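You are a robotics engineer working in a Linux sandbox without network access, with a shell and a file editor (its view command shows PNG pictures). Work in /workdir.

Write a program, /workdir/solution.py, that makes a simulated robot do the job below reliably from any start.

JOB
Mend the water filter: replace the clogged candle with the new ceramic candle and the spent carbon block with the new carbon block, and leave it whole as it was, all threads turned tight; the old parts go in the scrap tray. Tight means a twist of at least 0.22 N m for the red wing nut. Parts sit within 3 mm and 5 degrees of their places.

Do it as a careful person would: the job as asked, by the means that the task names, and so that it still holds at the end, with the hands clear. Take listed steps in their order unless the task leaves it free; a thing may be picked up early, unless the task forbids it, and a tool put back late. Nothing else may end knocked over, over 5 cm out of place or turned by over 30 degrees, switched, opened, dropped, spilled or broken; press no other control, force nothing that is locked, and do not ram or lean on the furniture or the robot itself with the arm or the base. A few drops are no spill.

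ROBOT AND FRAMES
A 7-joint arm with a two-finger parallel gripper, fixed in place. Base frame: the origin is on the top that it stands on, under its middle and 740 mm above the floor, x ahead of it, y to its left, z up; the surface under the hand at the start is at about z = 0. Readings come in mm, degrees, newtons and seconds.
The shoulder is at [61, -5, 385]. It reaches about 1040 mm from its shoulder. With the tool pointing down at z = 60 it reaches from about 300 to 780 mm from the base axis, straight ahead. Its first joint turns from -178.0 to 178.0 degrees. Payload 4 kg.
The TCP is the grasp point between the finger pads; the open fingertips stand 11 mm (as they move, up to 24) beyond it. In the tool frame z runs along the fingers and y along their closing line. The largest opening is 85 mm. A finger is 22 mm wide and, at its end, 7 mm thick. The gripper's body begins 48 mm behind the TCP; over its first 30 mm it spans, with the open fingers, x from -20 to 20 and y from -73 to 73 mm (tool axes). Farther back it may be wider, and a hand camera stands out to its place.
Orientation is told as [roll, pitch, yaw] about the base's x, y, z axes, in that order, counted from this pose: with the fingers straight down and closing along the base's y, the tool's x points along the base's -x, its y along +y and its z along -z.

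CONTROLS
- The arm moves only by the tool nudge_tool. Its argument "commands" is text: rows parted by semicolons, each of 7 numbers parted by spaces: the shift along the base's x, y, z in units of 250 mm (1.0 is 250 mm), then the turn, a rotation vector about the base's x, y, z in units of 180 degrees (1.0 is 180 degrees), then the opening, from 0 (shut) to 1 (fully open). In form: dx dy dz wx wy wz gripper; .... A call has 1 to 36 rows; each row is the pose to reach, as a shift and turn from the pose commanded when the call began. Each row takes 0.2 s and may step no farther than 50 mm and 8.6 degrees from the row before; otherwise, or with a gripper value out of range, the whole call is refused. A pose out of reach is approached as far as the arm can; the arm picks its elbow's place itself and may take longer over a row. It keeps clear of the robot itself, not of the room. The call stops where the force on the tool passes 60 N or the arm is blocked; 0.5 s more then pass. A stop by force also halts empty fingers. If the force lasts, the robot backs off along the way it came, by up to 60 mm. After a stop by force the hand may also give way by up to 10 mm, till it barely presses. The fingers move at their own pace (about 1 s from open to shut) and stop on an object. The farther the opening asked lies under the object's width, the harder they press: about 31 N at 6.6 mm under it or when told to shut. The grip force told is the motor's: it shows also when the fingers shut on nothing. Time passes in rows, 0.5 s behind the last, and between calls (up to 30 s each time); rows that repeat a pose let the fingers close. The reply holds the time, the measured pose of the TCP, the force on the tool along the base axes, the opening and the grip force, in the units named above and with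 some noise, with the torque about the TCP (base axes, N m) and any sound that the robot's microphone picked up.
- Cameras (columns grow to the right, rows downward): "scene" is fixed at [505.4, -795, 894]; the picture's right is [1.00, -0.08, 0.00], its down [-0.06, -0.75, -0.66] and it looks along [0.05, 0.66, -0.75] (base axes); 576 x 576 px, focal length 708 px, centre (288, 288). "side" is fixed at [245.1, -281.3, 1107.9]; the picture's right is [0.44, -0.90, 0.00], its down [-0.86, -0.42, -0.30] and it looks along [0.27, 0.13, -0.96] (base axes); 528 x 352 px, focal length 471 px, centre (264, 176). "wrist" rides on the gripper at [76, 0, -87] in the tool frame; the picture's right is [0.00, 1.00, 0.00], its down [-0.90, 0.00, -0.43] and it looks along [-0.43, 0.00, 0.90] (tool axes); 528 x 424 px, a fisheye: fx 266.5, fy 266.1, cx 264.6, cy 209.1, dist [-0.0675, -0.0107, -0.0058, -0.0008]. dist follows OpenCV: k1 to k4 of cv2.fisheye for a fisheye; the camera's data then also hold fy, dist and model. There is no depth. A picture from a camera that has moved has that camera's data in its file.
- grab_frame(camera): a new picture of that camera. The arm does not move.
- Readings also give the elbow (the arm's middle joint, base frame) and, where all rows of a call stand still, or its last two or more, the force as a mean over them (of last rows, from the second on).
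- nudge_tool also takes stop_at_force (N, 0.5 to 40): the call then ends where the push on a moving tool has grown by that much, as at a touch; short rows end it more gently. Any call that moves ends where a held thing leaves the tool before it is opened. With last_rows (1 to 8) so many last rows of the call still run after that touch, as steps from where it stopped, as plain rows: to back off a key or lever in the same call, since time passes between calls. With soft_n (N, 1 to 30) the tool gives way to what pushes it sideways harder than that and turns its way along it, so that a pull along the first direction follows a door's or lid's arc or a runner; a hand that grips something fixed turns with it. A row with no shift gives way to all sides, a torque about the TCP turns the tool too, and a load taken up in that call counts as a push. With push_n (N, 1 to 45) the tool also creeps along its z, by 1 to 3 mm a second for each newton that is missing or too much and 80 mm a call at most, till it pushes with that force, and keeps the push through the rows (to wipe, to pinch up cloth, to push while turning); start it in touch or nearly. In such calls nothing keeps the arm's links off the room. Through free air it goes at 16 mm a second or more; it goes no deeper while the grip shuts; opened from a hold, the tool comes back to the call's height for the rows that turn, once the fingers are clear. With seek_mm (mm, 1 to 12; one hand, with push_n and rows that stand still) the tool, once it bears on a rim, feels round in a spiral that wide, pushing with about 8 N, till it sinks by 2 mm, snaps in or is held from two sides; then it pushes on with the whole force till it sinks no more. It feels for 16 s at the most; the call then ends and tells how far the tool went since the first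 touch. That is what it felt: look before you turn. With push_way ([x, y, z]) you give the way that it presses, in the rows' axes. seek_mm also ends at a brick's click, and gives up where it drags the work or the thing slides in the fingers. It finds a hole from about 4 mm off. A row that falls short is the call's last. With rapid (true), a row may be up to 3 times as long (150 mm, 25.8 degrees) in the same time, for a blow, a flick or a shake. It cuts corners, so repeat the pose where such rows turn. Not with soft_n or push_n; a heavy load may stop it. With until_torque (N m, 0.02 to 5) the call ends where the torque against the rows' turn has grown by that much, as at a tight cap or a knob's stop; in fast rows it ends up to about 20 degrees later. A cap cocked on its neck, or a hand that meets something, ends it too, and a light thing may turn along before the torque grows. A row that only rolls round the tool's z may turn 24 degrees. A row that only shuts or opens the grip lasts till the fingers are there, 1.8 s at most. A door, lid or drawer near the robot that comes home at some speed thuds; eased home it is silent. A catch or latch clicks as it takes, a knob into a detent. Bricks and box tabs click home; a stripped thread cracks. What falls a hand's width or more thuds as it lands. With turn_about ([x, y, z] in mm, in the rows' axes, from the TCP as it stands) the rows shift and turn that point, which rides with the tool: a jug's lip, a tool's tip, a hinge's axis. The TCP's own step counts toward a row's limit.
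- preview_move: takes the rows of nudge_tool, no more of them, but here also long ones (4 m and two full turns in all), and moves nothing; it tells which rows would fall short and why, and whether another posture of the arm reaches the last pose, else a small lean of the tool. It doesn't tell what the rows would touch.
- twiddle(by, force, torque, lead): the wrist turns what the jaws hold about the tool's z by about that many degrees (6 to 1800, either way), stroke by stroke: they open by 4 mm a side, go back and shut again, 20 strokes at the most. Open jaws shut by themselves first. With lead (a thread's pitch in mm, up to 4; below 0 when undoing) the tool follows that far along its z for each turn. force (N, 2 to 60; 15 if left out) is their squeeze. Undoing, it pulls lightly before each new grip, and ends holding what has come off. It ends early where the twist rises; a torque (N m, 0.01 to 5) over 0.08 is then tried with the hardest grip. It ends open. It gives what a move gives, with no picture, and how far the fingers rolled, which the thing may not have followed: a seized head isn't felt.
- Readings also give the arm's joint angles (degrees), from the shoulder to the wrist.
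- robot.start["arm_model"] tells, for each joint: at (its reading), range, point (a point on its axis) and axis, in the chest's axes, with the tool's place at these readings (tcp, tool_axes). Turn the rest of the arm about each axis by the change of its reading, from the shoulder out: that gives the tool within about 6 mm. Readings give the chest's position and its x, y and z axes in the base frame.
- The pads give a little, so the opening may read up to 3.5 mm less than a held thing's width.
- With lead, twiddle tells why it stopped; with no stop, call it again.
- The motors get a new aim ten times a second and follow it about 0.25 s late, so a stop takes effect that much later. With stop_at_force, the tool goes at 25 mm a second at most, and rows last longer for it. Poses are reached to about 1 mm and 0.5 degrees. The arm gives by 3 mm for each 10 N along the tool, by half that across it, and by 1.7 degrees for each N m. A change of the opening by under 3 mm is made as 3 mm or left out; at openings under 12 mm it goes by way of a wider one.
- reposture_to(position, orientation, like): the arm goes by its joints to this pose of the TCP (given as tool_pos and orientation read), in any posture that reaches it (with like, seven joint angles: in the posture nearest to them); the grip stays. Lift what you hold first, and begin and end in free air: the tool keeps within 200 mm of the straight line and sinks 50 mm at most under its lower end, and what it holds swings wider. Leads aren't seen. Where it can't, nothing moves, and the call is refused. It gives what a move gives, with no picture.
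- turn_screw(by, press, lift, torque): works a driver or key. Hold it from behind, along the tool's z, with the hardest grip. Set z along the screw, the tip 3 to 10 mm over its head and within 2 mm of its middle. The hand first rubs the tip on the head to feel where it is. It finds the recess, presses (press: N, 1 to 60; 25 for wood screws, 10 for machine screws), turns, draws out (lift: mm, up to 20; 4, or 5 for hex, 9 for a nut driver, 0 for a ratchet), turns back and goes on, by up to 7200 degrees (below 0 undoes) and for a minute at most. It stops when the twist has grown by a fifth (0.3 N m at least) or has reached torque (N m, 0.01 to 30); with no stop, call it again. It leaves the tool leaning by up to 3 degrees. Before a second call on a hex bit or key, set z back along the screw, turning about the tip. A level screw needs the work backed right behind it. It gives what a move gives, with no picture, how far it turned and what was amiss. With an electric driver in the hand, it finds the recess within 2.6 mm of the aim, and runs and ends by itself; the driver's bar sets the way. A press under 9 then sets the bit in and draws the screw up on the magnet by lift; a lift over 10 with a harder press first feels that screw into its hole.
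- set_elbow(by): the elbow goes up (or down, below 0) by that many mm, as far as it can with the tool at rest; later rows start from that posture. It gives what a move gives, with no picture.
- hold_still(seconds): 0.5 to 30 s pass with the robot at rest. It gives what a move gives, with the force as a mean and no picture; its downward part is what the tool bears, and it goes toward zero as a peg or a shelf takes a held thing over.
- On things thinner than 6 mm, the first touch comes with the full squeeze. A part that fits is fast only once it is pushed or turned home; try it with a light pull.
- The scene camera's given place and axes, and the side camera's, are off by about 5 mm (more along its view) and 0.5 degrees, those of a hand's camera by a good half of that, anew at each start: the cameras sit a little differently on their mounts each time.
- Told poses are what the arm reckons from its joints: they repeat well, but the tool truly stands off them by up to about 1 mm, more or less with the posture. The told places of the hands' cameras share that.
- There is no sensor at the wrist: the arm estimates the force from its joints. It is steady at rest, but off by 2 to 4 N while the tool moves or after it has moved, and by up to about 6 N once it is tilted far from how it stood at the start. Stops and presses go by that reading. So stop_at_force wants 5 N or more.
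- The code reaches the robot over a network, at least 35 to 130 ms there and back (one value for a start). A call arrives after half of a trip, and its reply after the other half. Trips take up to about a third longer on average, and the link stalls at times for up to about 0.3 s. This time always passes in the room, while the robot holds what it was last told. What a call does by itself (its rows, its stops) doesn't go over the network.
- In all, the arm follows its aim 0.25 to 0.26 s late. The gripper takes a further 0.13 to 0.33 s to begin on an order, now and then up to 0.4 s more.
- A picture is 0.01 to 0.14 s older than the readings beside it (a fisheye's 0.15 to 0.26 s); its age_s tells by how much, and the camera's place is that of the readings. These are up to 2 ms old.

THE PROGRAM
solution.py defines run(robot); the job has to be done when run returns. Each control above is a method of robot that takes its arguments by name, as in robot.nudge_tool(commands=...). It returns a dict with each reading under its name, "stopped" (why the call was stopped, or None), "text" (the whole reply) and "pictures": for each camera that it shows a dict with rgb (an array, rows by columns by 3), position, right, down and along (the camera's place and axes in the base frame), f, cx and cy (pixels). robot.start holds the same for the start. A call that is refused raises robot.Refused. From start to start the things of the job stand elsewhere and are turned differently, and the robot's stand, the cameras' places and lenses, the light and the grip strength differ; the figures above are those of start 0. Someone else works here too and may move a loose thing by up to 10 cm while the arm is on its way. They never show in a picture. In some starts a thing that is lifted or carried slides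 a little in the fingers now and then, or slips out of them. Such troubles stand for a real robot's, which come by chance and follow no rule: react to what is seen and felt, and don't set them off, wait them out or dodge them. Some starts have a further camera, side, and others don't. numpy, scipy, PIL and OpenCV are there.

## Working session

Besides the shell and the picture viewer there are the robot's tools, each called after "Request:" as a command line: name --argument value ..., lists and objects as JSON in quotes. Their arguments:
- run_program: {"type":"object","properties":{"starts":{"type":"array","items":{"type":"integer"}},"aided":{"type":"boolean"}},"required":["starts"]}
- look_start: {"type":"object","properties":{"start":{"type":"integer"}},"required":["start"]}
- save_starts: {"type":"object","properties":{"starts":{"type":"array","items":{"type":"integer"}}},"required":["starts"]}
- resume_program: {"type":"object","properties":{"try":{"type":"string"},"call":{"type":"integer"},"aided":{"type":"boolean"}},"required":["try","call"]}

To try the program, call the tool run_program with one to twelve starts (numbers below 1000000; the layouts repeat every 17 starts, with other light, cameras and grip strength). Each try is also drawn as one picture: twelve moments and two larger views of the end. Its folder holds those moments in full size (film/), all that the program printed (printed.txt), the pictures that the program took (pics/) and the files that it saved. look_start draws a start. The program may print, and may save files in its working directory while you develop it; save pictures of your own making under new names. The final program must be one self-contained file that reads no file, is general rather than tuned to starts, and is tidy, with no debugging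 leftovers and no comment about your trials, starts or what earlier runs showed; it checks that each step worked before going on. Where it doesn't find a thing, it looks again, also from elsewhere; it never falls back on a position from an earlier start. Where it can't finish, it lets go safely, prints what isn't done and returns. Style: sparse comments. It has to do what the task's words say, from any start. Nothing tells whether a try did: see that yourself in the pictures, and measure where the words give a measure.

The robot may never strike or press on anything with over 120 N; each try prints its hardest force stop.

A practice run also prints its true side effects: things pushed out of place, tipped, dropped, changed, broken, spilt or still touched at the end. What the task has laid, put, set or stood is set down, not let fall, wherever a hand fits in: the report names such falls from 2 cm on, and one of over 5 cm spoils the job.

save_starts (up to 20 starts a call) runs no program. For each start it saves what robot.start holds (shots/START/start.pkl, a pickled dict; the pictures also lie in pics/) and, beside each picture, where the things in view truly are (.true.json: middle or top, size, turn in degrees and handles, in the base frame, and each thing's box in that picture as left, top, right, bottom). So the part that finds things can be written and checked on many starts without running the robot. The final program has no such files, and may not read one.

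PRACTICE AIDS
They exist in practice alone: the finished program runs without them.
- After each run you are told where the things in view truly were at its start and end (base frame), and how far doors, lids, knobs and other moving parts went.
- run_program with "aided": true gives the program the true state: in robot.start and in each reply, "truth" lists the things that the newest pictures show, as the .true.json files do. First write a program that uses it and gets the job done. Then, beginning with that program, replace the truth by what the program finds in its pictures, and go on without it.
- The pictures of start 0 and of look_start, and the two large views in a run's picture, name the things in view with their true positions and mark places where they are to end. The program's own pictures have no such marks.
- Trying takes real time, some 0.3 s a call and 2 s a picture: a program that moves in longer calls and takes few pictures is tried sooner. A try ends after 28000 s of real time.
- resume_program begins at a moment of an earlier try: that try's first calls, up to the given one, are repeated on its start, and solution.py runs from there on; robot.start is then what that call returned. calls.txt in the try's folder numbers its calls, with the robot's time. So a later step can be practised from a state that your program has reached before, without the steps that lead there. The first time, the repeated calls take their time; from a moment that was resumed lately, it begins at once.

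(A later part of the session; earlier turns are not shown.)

Request:
run_program --starts '[34,35,36,37,38,39,40,41,42,43,44,47]' --aided true

```text
start 34: the program ran to its end; ended at 194 s after 86 calls; force stops 0; side effects: none; picture: runs/020_start34/film.png
truly, at the start (base frame, mm): filter base middle [614.0, -102.0, 94.0], turned -56.0 degrees; new ceramic candle middle [274.0, -116.0, 55.0], turned 129.0 degrees; filter bell middle [572.0, -51.0, 98.0], turned -56.0 degrees; new carbon block middle [454.0, 81.0, 54.0], turned 12.0 degrees; filter bell middle [636.0, -145.0, 98.0], turned -56.0 degrees; clamp bar middle [604.0, -98.0, 163.0], turned -56.0 degrees; red wing nut middle [604.0, -98.0, 178.0], turned -56.0 degrees; clogged candle middle [572.0, -51.0, 85.0], turned -56.0 degrees; spent carbon block middle [636.0, -145.0, 84.0], turned -56.0 degrees; twin scrap top [757.0, -375.0, 4.0], turned -45.0 degrees; leaflet middle [535.0, 298.0, 133.0], turned -48.0 degrees
truly, at the end (base frame, mm): filter base middle [614.0, -102.0, 94.0], turned -56.0 degrees; new ceramic candle middle [274.0, -116.0, 55.0], turned 129.0 degrees; filter bell middle [572.0, -51.0, 98.0], turned -56.0 degrees; new carbon block middle [454.0, 81.0, 54.0], turned 12.0 degrees; filter bell middle [636.0, -145.0, 98.0], turned -56.0 degrees; clamp bar middle [604.0, -98.0, 163.0], turned -56.0 degrees; red wing nut middle [604.0, -98.0, 178.0], turned -56.0 degrees; clogged candle middle [572.0, -51.0, 85.0], turned -56.0 degrees; spent carbon block middle [636.0, -145.0, 84.0], turned -56.0 degrees; twin scrap top [757.0, -375.0, 4.0], turned -45.0 degrees; scrap tray middle [757.0, -375.0, 18.0], turned -45.0 degrees
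[86] Stopped: the scrap tray is not to be found. Not done: find the things; set out the new candle; set out the new carbon block; take off the wing nut; take off the clamp bar; take off the candle's bell; take off the carbon block's bell; scrap the clogged candle; fit the new candle; scrap the spent carbon block; fit the new carbon block; put back the candle's bell; put back the carbon block's bell; put back the clamp bar; put back the wing nut; tighten the wing nut; check the result.
sim 194 s, real 844 s

start 35: the program ran to its end; ended at 187 s after 62 calls; force stops 0; side effects: none; picture: runs/020_start35/film.png
truly, at the start (base frame, mm): filter base middle [347.0, -154.0, 94.0], turned -35.0 degrees; new ceramic candle middle [224.0, 13.0, 55.0], turned 37.0 degrees; filter bell middle [290.0, -121.0, 98.0], turned -35.0 degrees; new carbon block middle [238.0, 229.0, 54.0], turned 27.0 degrees; filter bell middle [383.0, -187.0, 98.0], turned -35.0 degrees; clamp bar middle [337.0, -154.0, 163.0], turned -35.0 degrees; red wing nut middle [337.0, -154.0, 178.0], turned -35.0 degrees; clogged candle middle [290.0, -121.0, 85.0], turned -35.0 degrees; spent carbon block middle [383.0, -187.0, 84.0], turned -35.0 degrees; twin scrap top [615.0, -304.0, 4.0], turned -45.0 degrees; scrap tray middle [615.0, -304.0, 18.0], turned -45.0 degrees
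truly, at the end (base frame, mm): filter base middle [347.0, -154.0, 94.0], turned -35.0 degrees; new ceramic candle middle [224.0, 13.0, 55.0], turned 37.0 degrees; filter bell middle [290.0, -121.0, 98.0], turned -35.0 degrees; new carbon block middle [238.0, 229.0, 54.0], turned 27.0 degrees; filter bell middle [383.0, -187.0, 98.0], turned -35.0 degrees; clamp bar middle [337.0, -154.0, 163.0], turned -35.0 degrees; red wing nut middle [337.0, -154.0, 178.0], turned -35.0 degrees; clogged candle middle [290.0, -121.0, 85.0], turned -35.0 degrees; spent carbon block middle [383.0, -187.0, 84.0], turned -35.0 degrees; twin scrap top [615.0, -304.0, 4.0], turned -45.0 degrees
[62] Stopped: the scrap tray is not to be found. Not done: find the things; set out the new candle; set out the new carbon block; take off the wing nut; take off the clamp bar; take off the candle's bell; take off the carbon block's bell; scrap the clogged candle; fit the new candle; scrap the spent carbon block; fit the new carbon block; put back the candle's bell; put back the carbon block's bell; put back the clamp bar; put back the wing nut; tighten the wing nut; check the result.
sim 187 s, real 808 s

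start 36: the program ran to its end; ended at 295 s after 94 calls; force stops 0; side effects: none; picture: runs/020_start36/film.png
truly, at the start (base frame, mm): filter base middle [452.0, -273.0, 94.0], turned -27.0 degrees; new ceramic candle middle [294.0, -97.0, 55.0], turned 134.0 degrees; filter bell middle [391.0, -248.0, 98.0], turned -27.0 degrees; new carbon block middle [630.0, -166.0, 54.0], turned 167.0 degrees; filter bell middle [493.0, -301.0, 98.0], turned -27.0 degrees; clamp bar middle [442.0, -274.0, 163.0], turned -27.0 degrees; red wing nut middle [442.0, -274.0, 178.0], turned -27.0 degrees; clogged candle middle [391.0, -248.0, 85.0], turned -27.0 degrees; spent carbon block middle [493.0, -301.0, 84.0], turned -27.0 degrees; twin scrap top [721.0, -410.0, 4.0], turned -45.0 degrees
truly, at the end (base frame, mm): filter base middle [452.0, -273.0, 94.0], turned -27.0 degrees; new ceramic candle middle [294.0, -97.0, 55.0], turned 134.0 degrees; filter bell middle [391.0, -248.0, 98.0], turned -27.0 degrees; new carbon block middle [630.0, -166.0, 54.0], turned 167.0 degrees; filter bell middle [493.0, -301.0, 98.0], turned -27.0 degrees; clamp bar middle [442.0, -274.0, 163.0], turned -27.0 degrees; red wing nut middle [442.0, -274.0, 178.0], turned -27.0 degrees; clogged candle middle [391.0, -248.0, 85.0], turned -27.0 degrees; spent carbon block middle [493.0, -301.0, 84.0], turned -27.0 degrees; twin scrap top [721.0, -410.0, 4.0], turned -45.0 degrees; scrap tray middle [721.0, -410.0, 18.0], turned -45.0 degrees
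[94] Stopped: the scrap tray is not to be found. Not done: find the things; set out the new candle; set out the new carbon block; take off the wing nut; take off the clamp bar; take off the candle's bell; take off the carbon block's bell; scrap the clogged candle; fit the new candle; scrap the spent carbon block; fit the new carbon block; put back the candle's bell; put back the carbon block's bell; put back the clamp bar; put back the wing nut; tighten the wing nut; check the result.
sim 294 s, real 850 s

start 37: the program ran to its end; ended at 350 s after 123 calls; force stops 1, the hardest at 90 N; side effects: none; picture: runs/020_start37/film.png
truly, at the start (base frame, mm): filter base middle [621.0, -186.0, 94.0], turned -36.0 degrees; new ceramic candle middle [442.0, -192.0, 55.0], turned 84.0 degrees; filter bell middle [564.0, -153.0, 98.0], turned -36.0 degrees; new carbon block middle [432.0, 121.0, 54.0], turned -74.0 degrees; filter bell middle [657.0, -220.0, 98.0], turned -36.0 degrees; clamp bar middle [610.0, -187.0, 163.0], turned -36.0 degrees; red wing nut middle [610.0, -187.0, 178.0], turned -36.0 degrees; clogged candle middle [564.0, -153.0, 85.0], turned -36.0 degrees; spent carbon block middle [657.0, -220.0, 84.0], turned -36.0 degrees; twin scrap top [792.0, -410.0, 4.0], turned -45.0 degrees
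truly, at the end (base frame, mm): filter base middle [621.0, -186.0, 94.0], turned -36.0 degrees; new ceramic candle middle [442.0, -192.0, 55.0], turned 84.0 degrees; filter bell middle [564.0, -153.0, 98.0], turned -36.0 degrees; new carbon block middle [432.0, 121.0, 54.0], turned -74.0 degrees; filter bell middle [657.0, -220.0, 98.0], turned -36.0 degrees; clamp bar middle [610.0, -187.0, 163.0], turned -36.0 degrees; red wing nut middle [599.0, -179.0, 178.0], turned 50.0 degrees; clogged candle middle [564.0, -153.0, 85.0], turned -36.0 degrees; spent carbon block middle [657.0, -220.0, 84.0], turned -36.0 degrees; twin scrap top [792.0, -410.0, 4.0], turned -45.0 degrees; scrap tray middle [792.0, -410.0, 18.0], turned -45.0 degrees; leaflet middle [589.0, 225.0, 133.0], turned -35.0 degrees
[122] Stopped: row 1 steps farther than a row can; nothing moved. Not done: take off the wing nut; take off the clamp bar; take off the candle's bell; take off the carbon block's bell; scrap the clogged candle; fit the new candle; scrap the spent carbon block; fit the new carbon block; put back the candle's bell; put back the carbon block's bell; put back the clamp bar; put back the wing nut; tighten the wing nut; check the result.
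sim 350 s, real 1031 s

start 38: the program did not end by itself; ended at 61 s after 30 calls; force stops 0; side effects: none; picture: runs/020_start38/film.png
truly, at the start (base frame, mm): filter base middle [494.0, -206.0, 94.0], turned -67.0 degrees; new ceramic candle middle [596.0, 40.0, 55.0], turned 23.0 degrees; filter bell middle [463.0, -148.0, 98.0], turned -67.0 degrees; new carbon block middle [379.0, -27.0, 54.0], turned 76.0 degrees; filter bell middle [508.0, -253.0, 98.0], turned -67.0 degrees; clamp bar middle [485.0, -200.0, 163.0], turned -67.0 degrees; red wing nut middle [485.0, -200.0, 178.0], turned -67.0 degrees; clogged candle middle [463.0, -148.0, 85.0], turned -67.0 degrees; spent carbon block middle [508.0, -253.0, 84.0], turned -67.0 degrees; twin scrap top [757.0, -375.0, 4.0], turned -45.0 degrees
truly, at the end (base frame, mm): filter base middle [494.0, -206.0, 94.0], turned -67.0 degrees; new ceramic candle middle [596.0, 40.0, 55.0], turned 23.0 degrees; filter bell middle [463.0, -148.0, 98.0], turned -67.0 degrees; new carbon block middle [379.0, -27.0, 54.0], turned 76.0 degrees; filter bell middle [508.0, -253.0, 98.0], turned -67.0 degrees; clamp bar middle [485.0, -200.0, 163.0], turned -67.0 degrees; red wing nut middle [485.0, -200.0, 178.0], turned -67.0 degrees; clogged candle middle [463.0, -148.0, 85.0], turned -67.0 degrees; spent carbon block middle [508.0, -253.0, 84.0], turned -67.0 degrees; twin scrap top [757.0, -375.0, 4.0], turned -45.0 degrees; scrap tray middle [757.0, -375.0, 18.0], turned -45.0 degrees

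start 39: the program ran to its end; ended at 248 s after 89 calls; force stops 0; side effects: none; picture: runs/020_start39/film.png
truly, at the start (base frame, mm): filter base middle [608.0, -118.0, 94.0], turned -21.0 degrees; new ceramic candle middle [534.0, 108.0, 55.0], turned 123.0 degrees; filter bell middle [544.0, -100.0, 98.0], turned -21.0 degrees; new carbon block middle [382.0, -127.0, 54.0], turned 156.0 degrees; filter bell middle [650.0, -142.0, 98.0], turned -21.0 degrees; clamp bar middle [597.0, -121.0, 163.0], turned -21.0 degrees; red wing nut middle [597.0, -121.0, 178.0], turned -21.0 degrees; clogged candle middle [544.0, -100.0, 85.0], turned -21.0 degrees; spent carbon block middle [650.0, -142.0, 84.0], turned -21.0 degrees; twin scrap top [757.0, -375.0, 4.0], turned -45.0 degrees; leaflet middle [673.0, 217.0, 133.0], turned -35.0 degrees
truly, at the end (base frame, mm): filter base middle [608.0, -118.0, 94.0], turned -21.0 degrees; new ceramic candle middle [534.0, 108.0, 55.0], turned 123.0 degrees; filter bell middle [544.0, -100.0, 98.0], turned -21.0 degrees; new carbon block middle [382.0, -127.0, 54.0], turned 156.0 degrees; filter bell middle [650.0, -142.0, 98.0], turned -21.0 degrees; clamp bar middle [597.0, -121.0, 163.0], turned -21.0 degrees; red wing nut middle [597.0, -121.0, 178.0], turned -21.0 degrees; clogged candle middle [544.0, -100.0, 85.0], turned -21.0 degrees; spent carbon block middle [650.0, -142.0, 84.0], turned -21.0 degrees; twin scrap top [757.0, -375.0, 4.0], turned -45.0 degrees; scrap tray middle [757.0, -375.0, 18.0], turned -45.0 degrees
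[89] Stopped: the scrap tray is not to be found. Not done: find the things; set out the new candle; set out the new carbon block; take off the wing nut; take off the clamp bar; take off the candle's bell; take off the carbon block's bell; scrap the clogged candle; fit the new candle; scrap the spent carbon block; fit the new carbon block; put back the candle's bell; put back the carbon block's bell; put back the clamp bar; put back the wing nut; tighten the wing nut; check the result.
sim 248 s, real 852 s

start 40: the program ran to its end; ended at 369 s after 155 calls; force stops 0; side effects: none; picture: runs/020_start40/film.png
truly, at the start (base frame, mm): filter base middle [408.0, -102.0, 94.0], turned -48.0 degrees; new ceramic candle middle [296.0, 157.0, 55.0], turned 168.0 degrees; filter bell middle [359.0, -58.0, 98.0], turned -48.0 degrees; new carbon block middle [244.0, 44.0, 54.0], turned -165.0 degrees; filter bell middle [435.0, -143.0, 98.0], turned -48.0 degrees; clamp bar middle [397.0, -100.0, 163.0], turned -48.0 degrees; red wing nut middle [397.0, -100.0, 178.0], turned -48.0 degrees; clogged candle middle [359.0, -58.0, 85.0], turned -48.0 degrees; spent carbon block middle [435.0, -143.0, 84.0], turned -48.0 degrees; twin scrap top [651.0, -269.0, 4.0], turned -45.0 degrees
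truly, at the end (base frame, mm): filter base middle [408.0, -102.0, 94.0], turned -48.0 degrees; new ceramic candle middle [296.0, 157.0, 55.0], turned 168.0 degrees; filter bell middle [359.0, -58.0, 98.0], turned -48.0 degrees; new carbon block middle [244.0, 44.0, 54.0], turned -165.0 degrees; filter bell middle [435.0, -143.0, 98.0], turned -48.0 degrees; clamp bar middle [397.0, -100.0, 163.0], turned -48.0 degrees; red wing nut middle [441.0, -360.0, 9.0], turned -47.0 degrees; clogged candle middle [359.0, -58.0, 85.0], turned -48.0 degrees; spent carbon block middle [435.0, -143.0, 84.0], turned -48.0 degrees; twin scrap top [651.0, -269.0, 4.0], turned -45.0 degrees; scrap tray middle [651.0, -269.0, 18.0], turned -45.0 degrees
[154] Stopped: row 1 steps farther than a row can; nothing moved. Not done: take off the wing nut; take off the clamp bar; take off the candle's bell; take off the carbon block's bell; scrap the clogged candle; fit the new candle; scrap the spent carbon block; fit the new carbon block; put back the candle's bell; put back the carbon block's bell; put back the clamp bar; put back the wing nut; tighten the wing nut; check the result.
sim 368 s, real 1088 s

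start 41: the program ran to its end; ended at 232 s after 85 calls; force stops 0; side effects: none; picture: runs/020_start41/film.png
truly, at the start (base frame, mm): filter base middle [289.0, -276.0, 94.0], turned -16.0 degrees; new ceramic candle middle [190.0, -108.0, 20.0], turned -91.0 degrees; filter bell middle [224.0, -264.0, 98.0], turned -16.0 degrees; new carbon block middle [454.0, -105.0, 54.0], turned 19.0 degrees; filter bell middle [333.0, -296.0, 98.0], turned -16.0 degrees; clamp bar middle [279.0, -280.0, 163.0], turned -16.0 degrees; red wing nut middle [279.0, -280.0, 178.0], turned -16.0 degrees; clogged candle middle [224.0, -264.0, 85.0], turned -16.0 degrees; spent carbon block middle [333.0, -296.0, 84.0], turned -16.0 degrees; twin scrap top [615.0, -375.0, 4.0], turned -45.0 degrees
truly, at the end (base frame, mm): filter base middle [289.0, -276.0, 94.0], turned -16.0 degrees; new ceramic candle middle [190.0, -108.0, 20.0], turned -91.0 degrees; filter bell middle [224.0, -264.0, 98.0], turned -16.0 degrees; new carbon block middle [454.0, -105.0, 54.0], turned 19.0 degrees; filter bell middle [333.0, -296.0, 98.0], turned -16.0 degrees; clamp bar middle [279.0, -280.0, 163.0], turned -16.0 degrees; red wing nut middle [279.0, -280.0, 178.0], turned -16.0 degrees; clogged candle middle [224.0, -264.0, 85.0], turned -16.0 degrees; spent carbon block middle [333.0, -296.0, 84.0], turned -16.0 degrees; twin scrap top [615.0, -375.0, 4.0], turned -45.0 degrees; scrap tray middle [615.0, -375.0, 18.0], turned -45.0 degrees
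[85] Stopped: the scrap tray is not to be found. Not done: find the things; set out the new candle; set out the new carbon block; take off the wing nut; take off the clamp bar; take off the candle's bell; take off the carbon block's bell; scrap the clogged candle; fit the new candle; scrap the spent carbon block; fit the new carbon block; put back the candle's bell; put back the carbon block's bell; put back the clamp bar; put back the wing nut; tighten the wing nut; check the result.
sim 232 s, real 839 s

start 42: the simulator could not run this start; take another

start 43: the simulator could not run this start; take another

start 44: the simulator could not run this start; take another

start 47: the program ran to its end; ended at 177 s after 65 calls; force stops 0; side effects: none; picture: runs/020_start47/film.png
truly, at the start (base frame, mm): filter base middle [432.0, -96.0, 94.0], turned -22.0 degrees; new ceramic candle middle [154.0, 56.0, 55.0], turned 129.0 degrees; filter bell middle [369.0, -77.0, 98.0], turned -22.0 degrees; new carbon block middle [306.0, 103.0, 54.0], turned -123.0 degrees; filter bell middle [475.0, -120.0, 98.0], turned -22.0 degrees; clamp bar middle [422.0, -98.0, 163.0], turned -22.0 degrees; red wing nut middle [422.0, -98.0, 178.0], turned -22.0 degrees; clogged candle middle [369.0, -77.0, 85.0], turned -22.0 degrees; spent carbon block middle [475.0, -120.0, 84.0], turned -22.0 degrees; twin scrap top [615.0, -375.0, 4.0], turned -45.0 degrees; leaflet middle [413.0, 264.0, 133.0], turned -45.0 degrees
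truly, at the end (base frame, mm): filter base middle [432.0, -96.0, 94.0], turned -22.0 degrees; new ceramic candle middle [154.0, 56.0, 55.0], turned 129.0 degrees; filter bell middle [369.0, -77.0, 98.0], turned -22.0 degrees; new carbon block middle [306.0, 103.0, 54.0], turned -123.0 degrees; filter bell middle [475.0, -120.0, 98.0], turned -22.0 degrees; clamp bar middle [422.0, -98.0, 163.0], turned -22.0 degrees; red wing nut middle [422.0, -98.0, 178.0], turned -22.0 degrees; clogged candle middle [369.0, -77.0, 85.0], turned -22.0 degrees; spent carbon block middle [475.0, -120.0, 84.0], turned -22.0 degrees; twin scrap top [615.0, -375.0, 4.0], turned -45.0 degrees; leaflet middle [413.0, 264.0, 133.0], turned -45.0 degrees
[65] Stopped: the scrap tray is not to be found. Not done: find the things; set out the new candle; set out the new carbon block; take off the wing nut; take off the clamp bar; take off the candle's bell; take off the carbon block's bell; scrap the clogged candle; fit the new candle; scrap the spent carbon block; fit the new carbon block; put back the candle's bell; put back the carbon block's bell; put back the clamp bar; put back the wing nut; tighten the wing nut; check the result.
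sim 177 s, real 805 s
```

```bash
cd /workdir; cat runs/020_start34/debug.txt | cut -c1-200; echo; cat runs/020_start37/debug.txt | cut -c1-220; ls runs/020_start38; cat runs/020_start38/printed.txt | tail; free -m; dmesg 2>/dev/null | tail -5
```

```text
   0    0  guesses filter base 3 [598.6, -97.6, 0.0]0 [615.1, -14.5, 0.0]0
  15   23  guesses filter base 5 [607.7, -97.5, 0.0]0 [623.2, -13.5, 0.0]0 [553.6, -112.4, 0.0]0
  15   23  calibrate [607.7, -97.5, 0.0] (v,v,v,v,v)
  30   64    calib share 0.77
  30   64  -> True mount [-2.3, 1.9, -0.2] base [603.7, -98.2, 0.0] -56.2 nut err [-0.4, -0.0, 0.0] tilt 0/0
  30   64  find scrap tray (v,v,v,v,v)
  30   64    guesses scrap tray 5 [789.6, -365.5, 0.0]0
  30   64    examine scrap tray
  34   72    -> (0.08,[787.2, -364.8, 0.0]) [789.6, -365.5, 0.0] err 34.0
  54  109    guesses scrap tray 11 [789.0, -365.6, 0.0]0 [751.2, -389.6, 0.0]0
  54  109    examine scrap tray
  58  150    -> (0.22,[794.1, -374.4, 0.0]) [789.0, -365.6, 0.0] err 33.4
  58  150    examine scrap tray
  61  154    -> (0.05,[755.9, -376.9, 0.0]) [751.2, -389.6, 0.0] err 15.7
  77  178    guesses scrap tray 11 [789.4, -365.9, 0.0]0 [751.1, -389.9, 0.0]0
  77  178    examine scrap tray
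  81  186    -> (0.10,[794.0, -371.9, 0.0]) [789.4, -365.9, 0.0] err 33.6
  81  186    examine scrap tray
  85  192    -> (0.05,[755.9, -376.9, 0.0]) [751.1, -389.9, 0.0] err 16.0
  85  192  get_clear
  86  194  Stopped: the scrap tray is not to be found. Not done: find the things; set out the new candle; set out the new carbon block; take off the wing nut; take off the clamp bar; take off the cand

   0    0  guesses filter base 3 [610.1, -192.7, 0.0]0 [593.4, -105.8, 0.0]0 [672.1, -163.7, 0.0]0
  14   22  guesses filter base 5 [615.4, -188.9, 0.0]0 [601.6, -107.4, 0.0]0
  14   22  calibrate [615.4, -188.9, 0.0] (v,v,v,v,v)
  29   62    calib share 0.70
  29   62  -> True mount [-0.1, 3.1, 1.3] base [610.7, -186.5, 0.0] -36.0 nut err [0.6, 0.6, 0.0] tilt 0/0
  29   62  find scrap tray (v,v,v,v,v)
  29   62    guesses scrap tray 5 [792.9, -375.7, 0.0]0 [744.2, -401.8, 0.0]0 [756.5, -337.9, 0.0]0
  29   62    examine scrap tray
  34   69    -> (0.27,[792.5, -372.3, 0.0]) [792.9, -375.7, 0.0] err 34.3
  34   69  -> None [792.5, -372.3, 0.0] err 37.7
  34   69  find new candle (v,v,v,v,v)
  34   69    guesses new candle 5 [442.3, -191.1, 0.0]0 [378.7, -131.2, 20.0]90 [629.2, 104.6, 20.0]90
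  34   69    examine new candle
  39   78    -> (0.67,[442.7, -192.3, 0.0]) [442.3, -191.1, 0.0] err [0.3, 0.9, -0.5] tilt 0/0
  39   78  -> None [442.7, -192.3, 0.0] err [0.7, -0.3, -0.5] tilt 0/0
  39   78  find new carbon block (v,v,v,v,v)
  39   78    guesses new carbon block 5 [431.7, 121.8, 0.0]0 [496.4, 108.1, 20.4]90 [93.3, 66.2, 0.0]0
  39   78    examine new carbon block
  42   85    -> (0.62,[432.4, 121.6, 0.0]) [431.7, 121.8, 0.0] err [-0.3, 0.8, -0.5] tilt 0/0
  42   85  -> None [432.4, 121.6, 0.0] err [0.4, 0.6, -0.5] tilt 0/0
  42   85  carry new candle table
  42   85  -> True
  42   85  carry new carbon block table
  42   85  -> True
  42   85  carry wing nut table
  42   85    unscrew
  47   93        confirm filter base True 0.65 shift [-0.1, -0.1] 
  47   93        confirm wing nut True 0.59 shift [0.1, 0.0] err [0.6, 0.6, 0.0] tilt 0/0
  47   93      check wing nut 0.00 [610.6, -186.4, 169.0] err [0.6, 0.6, 0.0] tilt 0/0
  50  100      turn_nut 107.40 2.20 True nut z 169.37 hand z 195.40 twist -0.10 gap 16.5
  55  199      turn_nut 180.00 2.20 True nut z 170.00 hand z 196.30 twist -0.09 gap 16.5
  60  230      turn_nut 180.00 2.20 True nut z 170.62 hand z 197.50 twist -0.04 gap 16.5
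  65  241      turn_nut 180.00 2.20 True nut z 171.25 hand z 197.70 twist -0.12 gap 16.5
  70  252      turn_nut 180.00 2.20 True nut z 171.87 hand z 198.10 twist -0.09 gap 16.5
  75  262      turn_nut 180.00 2.20 True nut z 172.50 hand z 198.70 twist -0.21 gap 16.5
  80  273      turn_nut 180.00 2.20 True nut z 173.12 hand z 199.30 twist -0.09 gap 16.5
  85  283      turn_nut 180.00 2.20 True nut z 173.75 hand z 200.20 twist -0.08 gap 16.5
  90  294      turn_nut 180.00 2.20 True nut z 174.37 hand z 200.20 twist -0.27 gap 16.5
  95  304      turn_nut 180.00 2.20 True nut z 175.00 hand z 201.00 twist -0.11 gap 16.5
 100  314      turn_nut 180.00 2.20 True nut z 175.62 hand z 201.50 twist -0.02 gap 16.5
 105  324      turn_nut 180.00 2.20 True nut z 176.00 hand z 202.00 twist -0.15 gap 16.5
 110  334      turn_nut 180.00 2.20 True nut z 176.00 hand z 204.80 twist 0.02 gap 16.5
 112  337      REFUSED nudge_tool {'commands': '0.00000 0.00000 0.01111 0.00000 0.00000 -0.05556 0.00000; 0.00000 0.00000 0.02222 0.00000 0.00000 -0.11111 0.00000; 0.00000 0.00000 0.03333 0.00000 0.00000 -0.16667 0.00000
 112  337  get_clear
 112  337    set_down
 116  341      check_load 0.00 [610.2, -186.0, 204.8] err [0.2, -0.0, -0.2] tilt 0/0 grip [-0.0, -0.0, 26.0]
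 119  346      feel stop 100.2 above aim
 122  350  Stopped: row 1 steps farther than a row can; nothing moved. Not done: take off the wing nut; take off the clamp bar; take off the candle's bell; take off the carbon block's bell; scrap the clogged candle; fit 
calls.log
calls.txt
debug.txt
film
film.png
log.jsonl
pics
printed.txt
solution.py
               total        used        free      shared  buff/cache   available
Mem:            3984         330        3688          13         180        3654
Swap:              0           0           0
```

```bash
cd /workdir && ls && wc -l src/*.py && cat build.sh && cat src/a_geometry.py
```

```text
build.sh
build1.sh
dev
pics
runs
shots
solution.py
src
src_v1
start0
  359 src/a_geometry.py
  149 src/b_room.py
  214 src/c_hand.py
  332 src/c_view.py
  164 src/d_eyes.py
   88 src/d_plan.py
  306 src/e_job.py
 1612 total
cd /workdir; cat src/a_geometry.py src/b_room.py src/c_view.py src/c_hand.py src/d_plan.py src/d_eyes.py src/e_job.py > solution.py
[ "$1" = dev ] && cat dev/spy.py >> solution.py
python3 -c "exec(open('solution.py').read())"
"""Mend the water filter: take it apart, swap candle and carbon block, and put it together again.

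Lengths are in mm and angles in degrees. Poses are 4x4 matrices in the base frame. A part's frame
lies in the middle of its foot, with z along its axis.
"""
import contextlib
import copy
import functools
import itertools

import cv2
import numpy as np
from scipy.ndimage import map_coordinates
from scipy.spatial.transform import Rotation


class Setback(Exception):
    """A step went wrong; look again and repeat it."""


class Slipped(Setback):
    """The held part has left the fingers."""


class NoWay(Setback):
    """The arm can't get there without touching something."""


class GiveUp(Exception):
    """The job cannot be finished."""


# ---------------------------------------------------------------- poses

def shift(x=0.0, y=0.0, z=0.0):
    T = np.eye(4)
    T[:3, 3] = x, y, z
    return T


def turn(axis, angle):
    c, s = np.cos(np.radians(angle)), np.sin(np.radians(angle))
    i, j = (axis + 1) % 3, (axis + 2) % 3
    T = np.eye(4)
    T[i, i], T[i, j], T[j, i], T[j, j] = c, -s, s, c
    return T


def rx(angle):
    return turn(0, angle)


def ry(angle):
    return turn(1, angle)


def rz(angle):
    return turn(2, angle)


def inv(T):
    return np.linalg.inv(T)


def apply(T, points):
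    return np.asarray(points, float) @ T[:3, :3].T + T[:3, 3]


def norm(v):
    return np.linalg.norm(v, axis=-1)


def unit(v):
    return v / np.maximum(norm(v), 1e-9)[..., None]


def wrap(angle):
    return (angle + 180.0) % 360.0 - 180.0


def bearing(v):
    return np.degrees(np.arctan2(v[1], v[0]))


def lean(T):
    return np.degrees(np.arccos(np.clip(T[2, 2], -1, 1)))


def up(T, dz):
    return shift(z=dz) @ T


def pointing(heading, tilt=0.0):
    """Tool axes with the camera toward heading and the fingers leaning that way by tilt."""
    return rz(heading) @ ry(-tilt) @ rx(180)


# ---------------------------------------------------------------- arm

SHOULDER = np.array([60.0, 0.0, 385.0])
UPPER_ARM, FOREARM, WRIST_TO_TCP = 420.8, 314.4, 309.5
JOINT_LOW = np.array([-170, -120, -1, 12, -170, -113, -168])
JOINT_HIGH = np.array([170, 120, 1, 142, 170, 113, 168])


def joints_for(T):
    """Joint angles with the elbow up, or None if the pose is out of reach."""
    w = T[:3, 3] - T[:3, 2] * WRIST_TO_TCP - SHOULDER
    cos_elbow = (w @ w - UPPER_ARM ** 2 - FOREARM ** 2) / (2 * UPPER_ARM * FOREARM)
    if abs(cos_elbow) > 1:
        return None
    elbow = np.degrees(np.arccos(cos_elbow))
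    bend = bearing([UPPER_ARM + FOREARM * cos_elbow, FOREARM * np.sin(np.radians(elbow))])
    pan, lift = bearing(w), bearing([w[2], np.hypot(w[0], w[1])]) - bend
    M = ry(-lift - elbow) @ rz(-pan) @ T
    roll, pitch = bearing(M[:2, 2]), lean(M)
    if abs(roll) > 90:
        roll, pitch = wrap(roll + 180), -pitch
    spin = bearing((ry(-pitch) @ rz(-roll) @ M)[:2, 0])
    q = np.array([pan, lift, 0.0, elbow, -roll, pitch, wrap(180 - spin)])
    return q if np.all((q >= JOINT_LOW) & (q <= JOINT_HIGH)) else None


def tool_at(q):
    return (shift(*SHOULDER) @ rz(q[0]) @ ry(q[1]) @ rz(-q[2]) @ shift(z=UPPER_ARM) @ ry(q[3]) @ rz(-q[4])
            @ shift(z=FOREARM) @ ry(q[5]) @ rz(180 - q[6]) @ shift(z=WRIST_TO_TCP))


def azimuth(p):
    return bearing(p[:2] - SHOULDER[:2])


def fingertip(gap):
    return np.interp(gap, [26, 40, 58, 70, 85], [24, 22.5, 19.5, 17.5, 11])


def hand_balls(gap):
    """The hand as balls (x, y, z, radius) in the tool frame."""
    y, tip = gap / 2, fingertip(gap)
    side = [(x, y + 4, tip - back, 4) for x in (-7, 0, 7) for back in (4, 11, 19, 27, 35)]
    side += [(x, y + out, tip - back, 10) for x in (-8, 8) for out, back in ((10, 44), (22, 52))]
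    side += [(0, y / 2 + 40, tip / 2 - 62, 15), (0, 52, -78, 18), (0, 22, -69, 21), (-43, 10, -85, 18),
             (-43, 10, -112, 18), (62, 26, -145, 30)]
    middle = [(0, 0, -69, 21), (86, 0, -92, 21), (88, 0, -108, 18), (55, 0, -118, 15)]
    middle += [(0, 0, z, 44) for z in range(-112, -330, -30)]
    return np.array(side + [(x, -y, z, r) for x, y, z, r in side] + middle, float)


# ---------------------------------------------------------------- things

def box(x0, x1, y0, y1, z0, z1, corner=0.0):
    """A solid as middle, half sizes and the radius of its upright corners."""
    return (x0 + x1) / 2, (y0 + y1) / 2, (z0 + z1) / 2, (x1 - x0) / 2, (y1 - y0) / 2, (z1 - z0) / 2, corner


def rod(radius, z0, z1, x=0.0, y=0.0):
    return box(x - radius, x + radius, y - radius, y + radius, z0, z1, radius)


def distance_to(solids, points):
    solids = np.asarray(solids)[:, None]
    q = np.abs(points - solids[..., :3]) - solids[..., 3:6]
    a, b = q[..., 0] + solids[..., 6], q[..., 1] + solids[..., 6]
    flat = np.hypot(np.maximum(a, 0), np.maximum(b, 0)) + np.minimum(np.maximum(a, b), 0) - solids[..., 6]
    inside = np.minimum(np.maximum(flat, q[..., 2]), 0)
    return (np.hypot(np.maximum(flat, 0), np.maximum(q[..., 2], 0)) + inside).min(axis=0)


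EDGE = np.dtype([("point", float, 3), ("tangent", float, 3), ("faces", float, (2, 3)), ("marked", bool), ("colour", "U6")])


def circle(radius, z, x=0.0, sides=36):
    a = np.linspace(0, 2 * np.pi, sides, endpoint=False)
    return np.column_stack([x + radius * np.cos(a), radius * np.sin(a), np.full(sides, z)])


def oblong(x, y, z, corner=0.0):
    a = np.radians([[0, 30, 60, 90] if corner else [45]] + np.array([[0], [90], [180], [270]]))
    signs = np.array([[1, 1], [-1, 1], [-1, -1], [1, -1]])[:, None]
    flat = signs * (x - corner, y - corner) + corner * np.stack([np.cos(a), np.sin(a)], axis=-1)
    return np.column_stack([flat.reshape(-1, 2), np.full(a.size, z)])


def edge_points(a, b, faces, marked, colour, spacing):
    n = max(int(round(norm(b - a) / spacing)), 1)
    return [(a + (b - a) * (k + 0.5) / n, unit(b - a), faces, marked, colour) for k in range(n)]


def loft(rings, colours, marked=(), spacing=4.0):
    """Edge points of a shape through some rings, from its foot up; marked rings show as lines."""
    rings, colours = np.array(rings), np.broadcast_to(colours, len(rings))
    onward = np.roll(rings, -1, axis=1)
    sides = unit(np.cross((onward - rings)[:-1], np.diff(rings, axis=0)))
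    ends = np.broadcast_to([0.0, 0.0, 1.0], sides[:1].shape)
    faces, points = np.concatenate([-ends, sides, ends]), []
    for i, j in np.ndindex(rings.shape[:2]):
        points += edge_points(rings[i, j], onward[i, j], faces[i:i + 2, j], i in marked, colours[i], spacing)
        if i < len(sides):
            points += edge_points(rings[i, j], rings[i + 1, j], sides[i, [j - 1, j]], False, colours[i], spacing)
    return np.array(points, EDGE)


def lathe(profile, colours, marked=(), sides=36, spacing=4.0):
    return loft([circle(r, z, 0, sides) for r, z in profile], colours, marked, spacing)


def dome(radius, top, corner):
    """The profile of a rounded upper rim."""
    return [(radius - corner * (1 - np.cos(a)), top - corner * (1 - np.sin(a))) for a in np.radians([0, 22, 45, 68, 90])]


def line_on(ring, colour, facing=(0.0, 0.0, 1.0), spacing=4.0):
    """Edge points of a closed line on a flat face."""
    return np.array([p for a, b in zip(ring, np.roll(ring, -1, axis=0))
                     for p in edge_points(a, b, [facing, facing], True, colour, spacing)], EDGE)


def wing(side):
    spans = ((6, 10, 1.5), (6, 19, 8), (9.5, 20.5, 13.5), (13, 17.5, 18))
    rings = [oblong((outer - inner) / 2, 1.4, z) + ((outer + inner) / 2, 0, 0) for inner, outer, z in spans]
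    return loft(np.multiply(rings, (side, side, 1)), "red", spacing=2)


def raised(edges, dz):
    edges = edges.copy()
    edges["point"][:, 2] += dz
    return edges


def spots(colour, xs, ys, zs):
    """Places in or on a thing that show a colour."""
    return [(colour, point) for point in itertools.product(xs, ys, zs)]


PLATE_TOP, SOCKET, SPIGOT_TOP, ROD_TOP = 30.0, 57.0, 50.0, 187.0
BAR_SEAT, NUT_SEAT, THREAD_TOP, PITCH = 157.0, 169.0, 176.0, 1.25
TRAY_FLOOR = 4.0
ANY_WAY = tuple(range(0, 360, 15))


class Thing:
    """solids give its bulk and screen what of it can't be seen through; edges and marks give its looks."""
    solids = screen = ()
    height = 0.0
    is_round = False

    def __init__(self, name, pose=None):
        self.name, self.pose = name, pose

    def distance(self, points):
        return distance_to(self.solids, apply(inv(self.pose), points))

    def middle(self, pose=None):
        return apply(self.pose if pose is None else pose, [0, 0, self.height / 2])

    def rests(self):
        """The ways in which it can lie on a top, with its middle over the origin."""
        return [np.eye(4)]


class Stand(Thing):
    solids = screen = (box(-108, 108, -135, 215, 85, 132), rod(115, 0, 90), rod(52, 130, 440, x=60),
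                       rod(40, 130, 1200, x=-60, y=165))


class Base(Thing):
    screen = (box(-114, 114, -54, 54, 0, 30), rod(4, 30, ROD_TOP))
    solids = screen + (box(-92, 92, -35, 35, 0, 39), box(92, 159, 33, 68, 30, 135), box(-141, -105, -6, 6, 8, 22))
    edges = np.concatenate([
        loft([oblong(113.8 - cut, 54.2 - cut, z, 5 - cut) for z, cut in ((0, 1.8), (1.8, 0), (28, 0), (29.8, 1.8))],
             "blue", marked=[2], spacing=5),
        lathe([(4, PLATE_TOP), (4, ROD_TOP)], "any", marked=[1], sides=12, spacing=6)])
    marks = (spots("blue", (-100, -50, 0, 50, 100), (-45, 45), [25]) + spots("blue", (-100, 100), [0], [25])
             + spots("green", [SOCKET], (-10, 10), [130]) + spots("brown", [-SOCKET], [0], (70, 110)))


class Tray(Thing):
    solids = screen = (box(-101, -95, -76, 76, 0, 36), box(95, 101, -76, 76, 0, 36),
                       box(-101, 101, -76, -70, 0, 36), box(-101, 101, 70, 76, 0, 36))
    edges = loft([oblong(95, 72, 0, 10.5), oblong(100, 73.5, 34, 14.5)], "orange", spacing=8)
    marks = spots("orange", (-85, -40, 0, 40, 85), (-60, 0, 60), [15])


class Part(Thing):
    """A thing to be moved. It is pinched at grip_height on its axis, grip_reach beyond the TCP."""
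    width = grip_height = grip_reach = 0.0
    headings = (0, 180)
    keeps_heading = False

    def standing(self):
        return lean(self.pose) < 20


class Cylinder(Part):
    headings = ANY_WAY
    is_round = True

    def balls(self):
        r = self.width / 2
        return np.array([(0, 0, z, r * 1.1) for z in np.linspace(r * 0.8, self.height - r * 0.8, 6)])

    def rests(self):
        return [np.eye(4), shift(-self.height / 2, 0, self.width / 2) @ ry(90)]


class Candle(Cylinder):
    width, height, grip_height = 40.0, 109.0, 84.0
    solids = screen = (rod(19.5, 0, 100), rod(13, 100, 108))
    edges = lathe([(20.3, 0), (20.3, 24), (20.3, 24.5)] + dome(20.3, 109, 11), "any", marked=[1])
    marks = spots("pale", [0], [0], (15, 35, 55, 75, 95))


class CloggedCandle(Candle):
    edges = lathe([(20.3, 0), (20.3, 25), (20.3, 25.5)] + dome(20.3, 107.5, 9), "any", marked=[1])
    marks = spots("brown", [0], [0], (35, 55, 75, 95))


class Block(Cylinder):
    width, height, grip_height = 40.7, 107.0, 86.0
    solids = screen = (rod(20.4, 0, 107),)
    edges = lathe([(20.4, 0), (20.4, 24), (19.8, 24.5), (19.8, 95), (20.4, 95.5), (20.4, 106.3), (19.4, 107.3)],
                  ["green", "green", "any", "any", "green", "green", "green"], marked=[1, 4])
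    marks = spots("green", [0], [0], (10, 100, 105)) + spots("dark", [0], [0], (45, 65))


class SpentBlock(Block):
    marks = spots("green", [0], [0], (10, 100, 105)) + spots("grey", [0], [0], (45, 65))


class Bell(Cylinder):
    width, height, grip_height = 58.3, 135.0, 106.0
    screen = (rod(5, 127, 133),)
    solids = screen + (rod(29.5, 0, 127),)
    edges = np.concatenate([lathe([(29.9, 0)] + dome(29.9, 127, 4), "any"), lathe([(5.1, 127), (5.1, 133)], "blue", sides=16)])
    marks = spots("blue", [0], [0], [130])
    keeps_heading = True


class Bar(Part):
    width, height, grip_height, grip_reach = 26.0, 12.0, 6.0, 20.0
    solids = screen = (box(-76, 76, -13, 13, 0, 12),)
    edges = np.concatenate([loft([oblong(76, 13, 0), oblong(76, 13, 12)], "any", marked=[1], spacing=3)]
                           + [line_on(circle(r, 12, x, 16), "any") for x, r in ((-SOCKET, 6.1), (0, 4.4), (SOCKET, 6.1))])
    marks = spots("grey", (-70, -42, -20, 20, 42, 70), (-5, 5), [10])
    keeps_heading = True

    def balls(self):
        return np.array([(x, y, 6, 7) for x in np.linspace(-70, 70, 13) for y in (-7, 7)])


class Nut(Part):
    width, height, grip_height, grip_reach = 15.2, 18.0, 6.0, 20.0
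    solids = screen = (rod(7.6, 0, 10), box(-20.5, 20.5, -2, 2, 4, 18))
    edges = np.concatenate([lathe([(8.2, 0), (7.8, 8.8)], "red", sides=20), line_on(circle(4.3, 8.8, 0, 12), "red"),
                            wing(1), wing(-1)])
    marks = spots("red", (-14, 14), [0], [10]) + spots("red", [0], (-5, 5), [5])

    def balls(self):
        return np.array([(0, 0, 8, 8), (-14, 0, 12, 7), (14, 0, 12, 7)], float)
```

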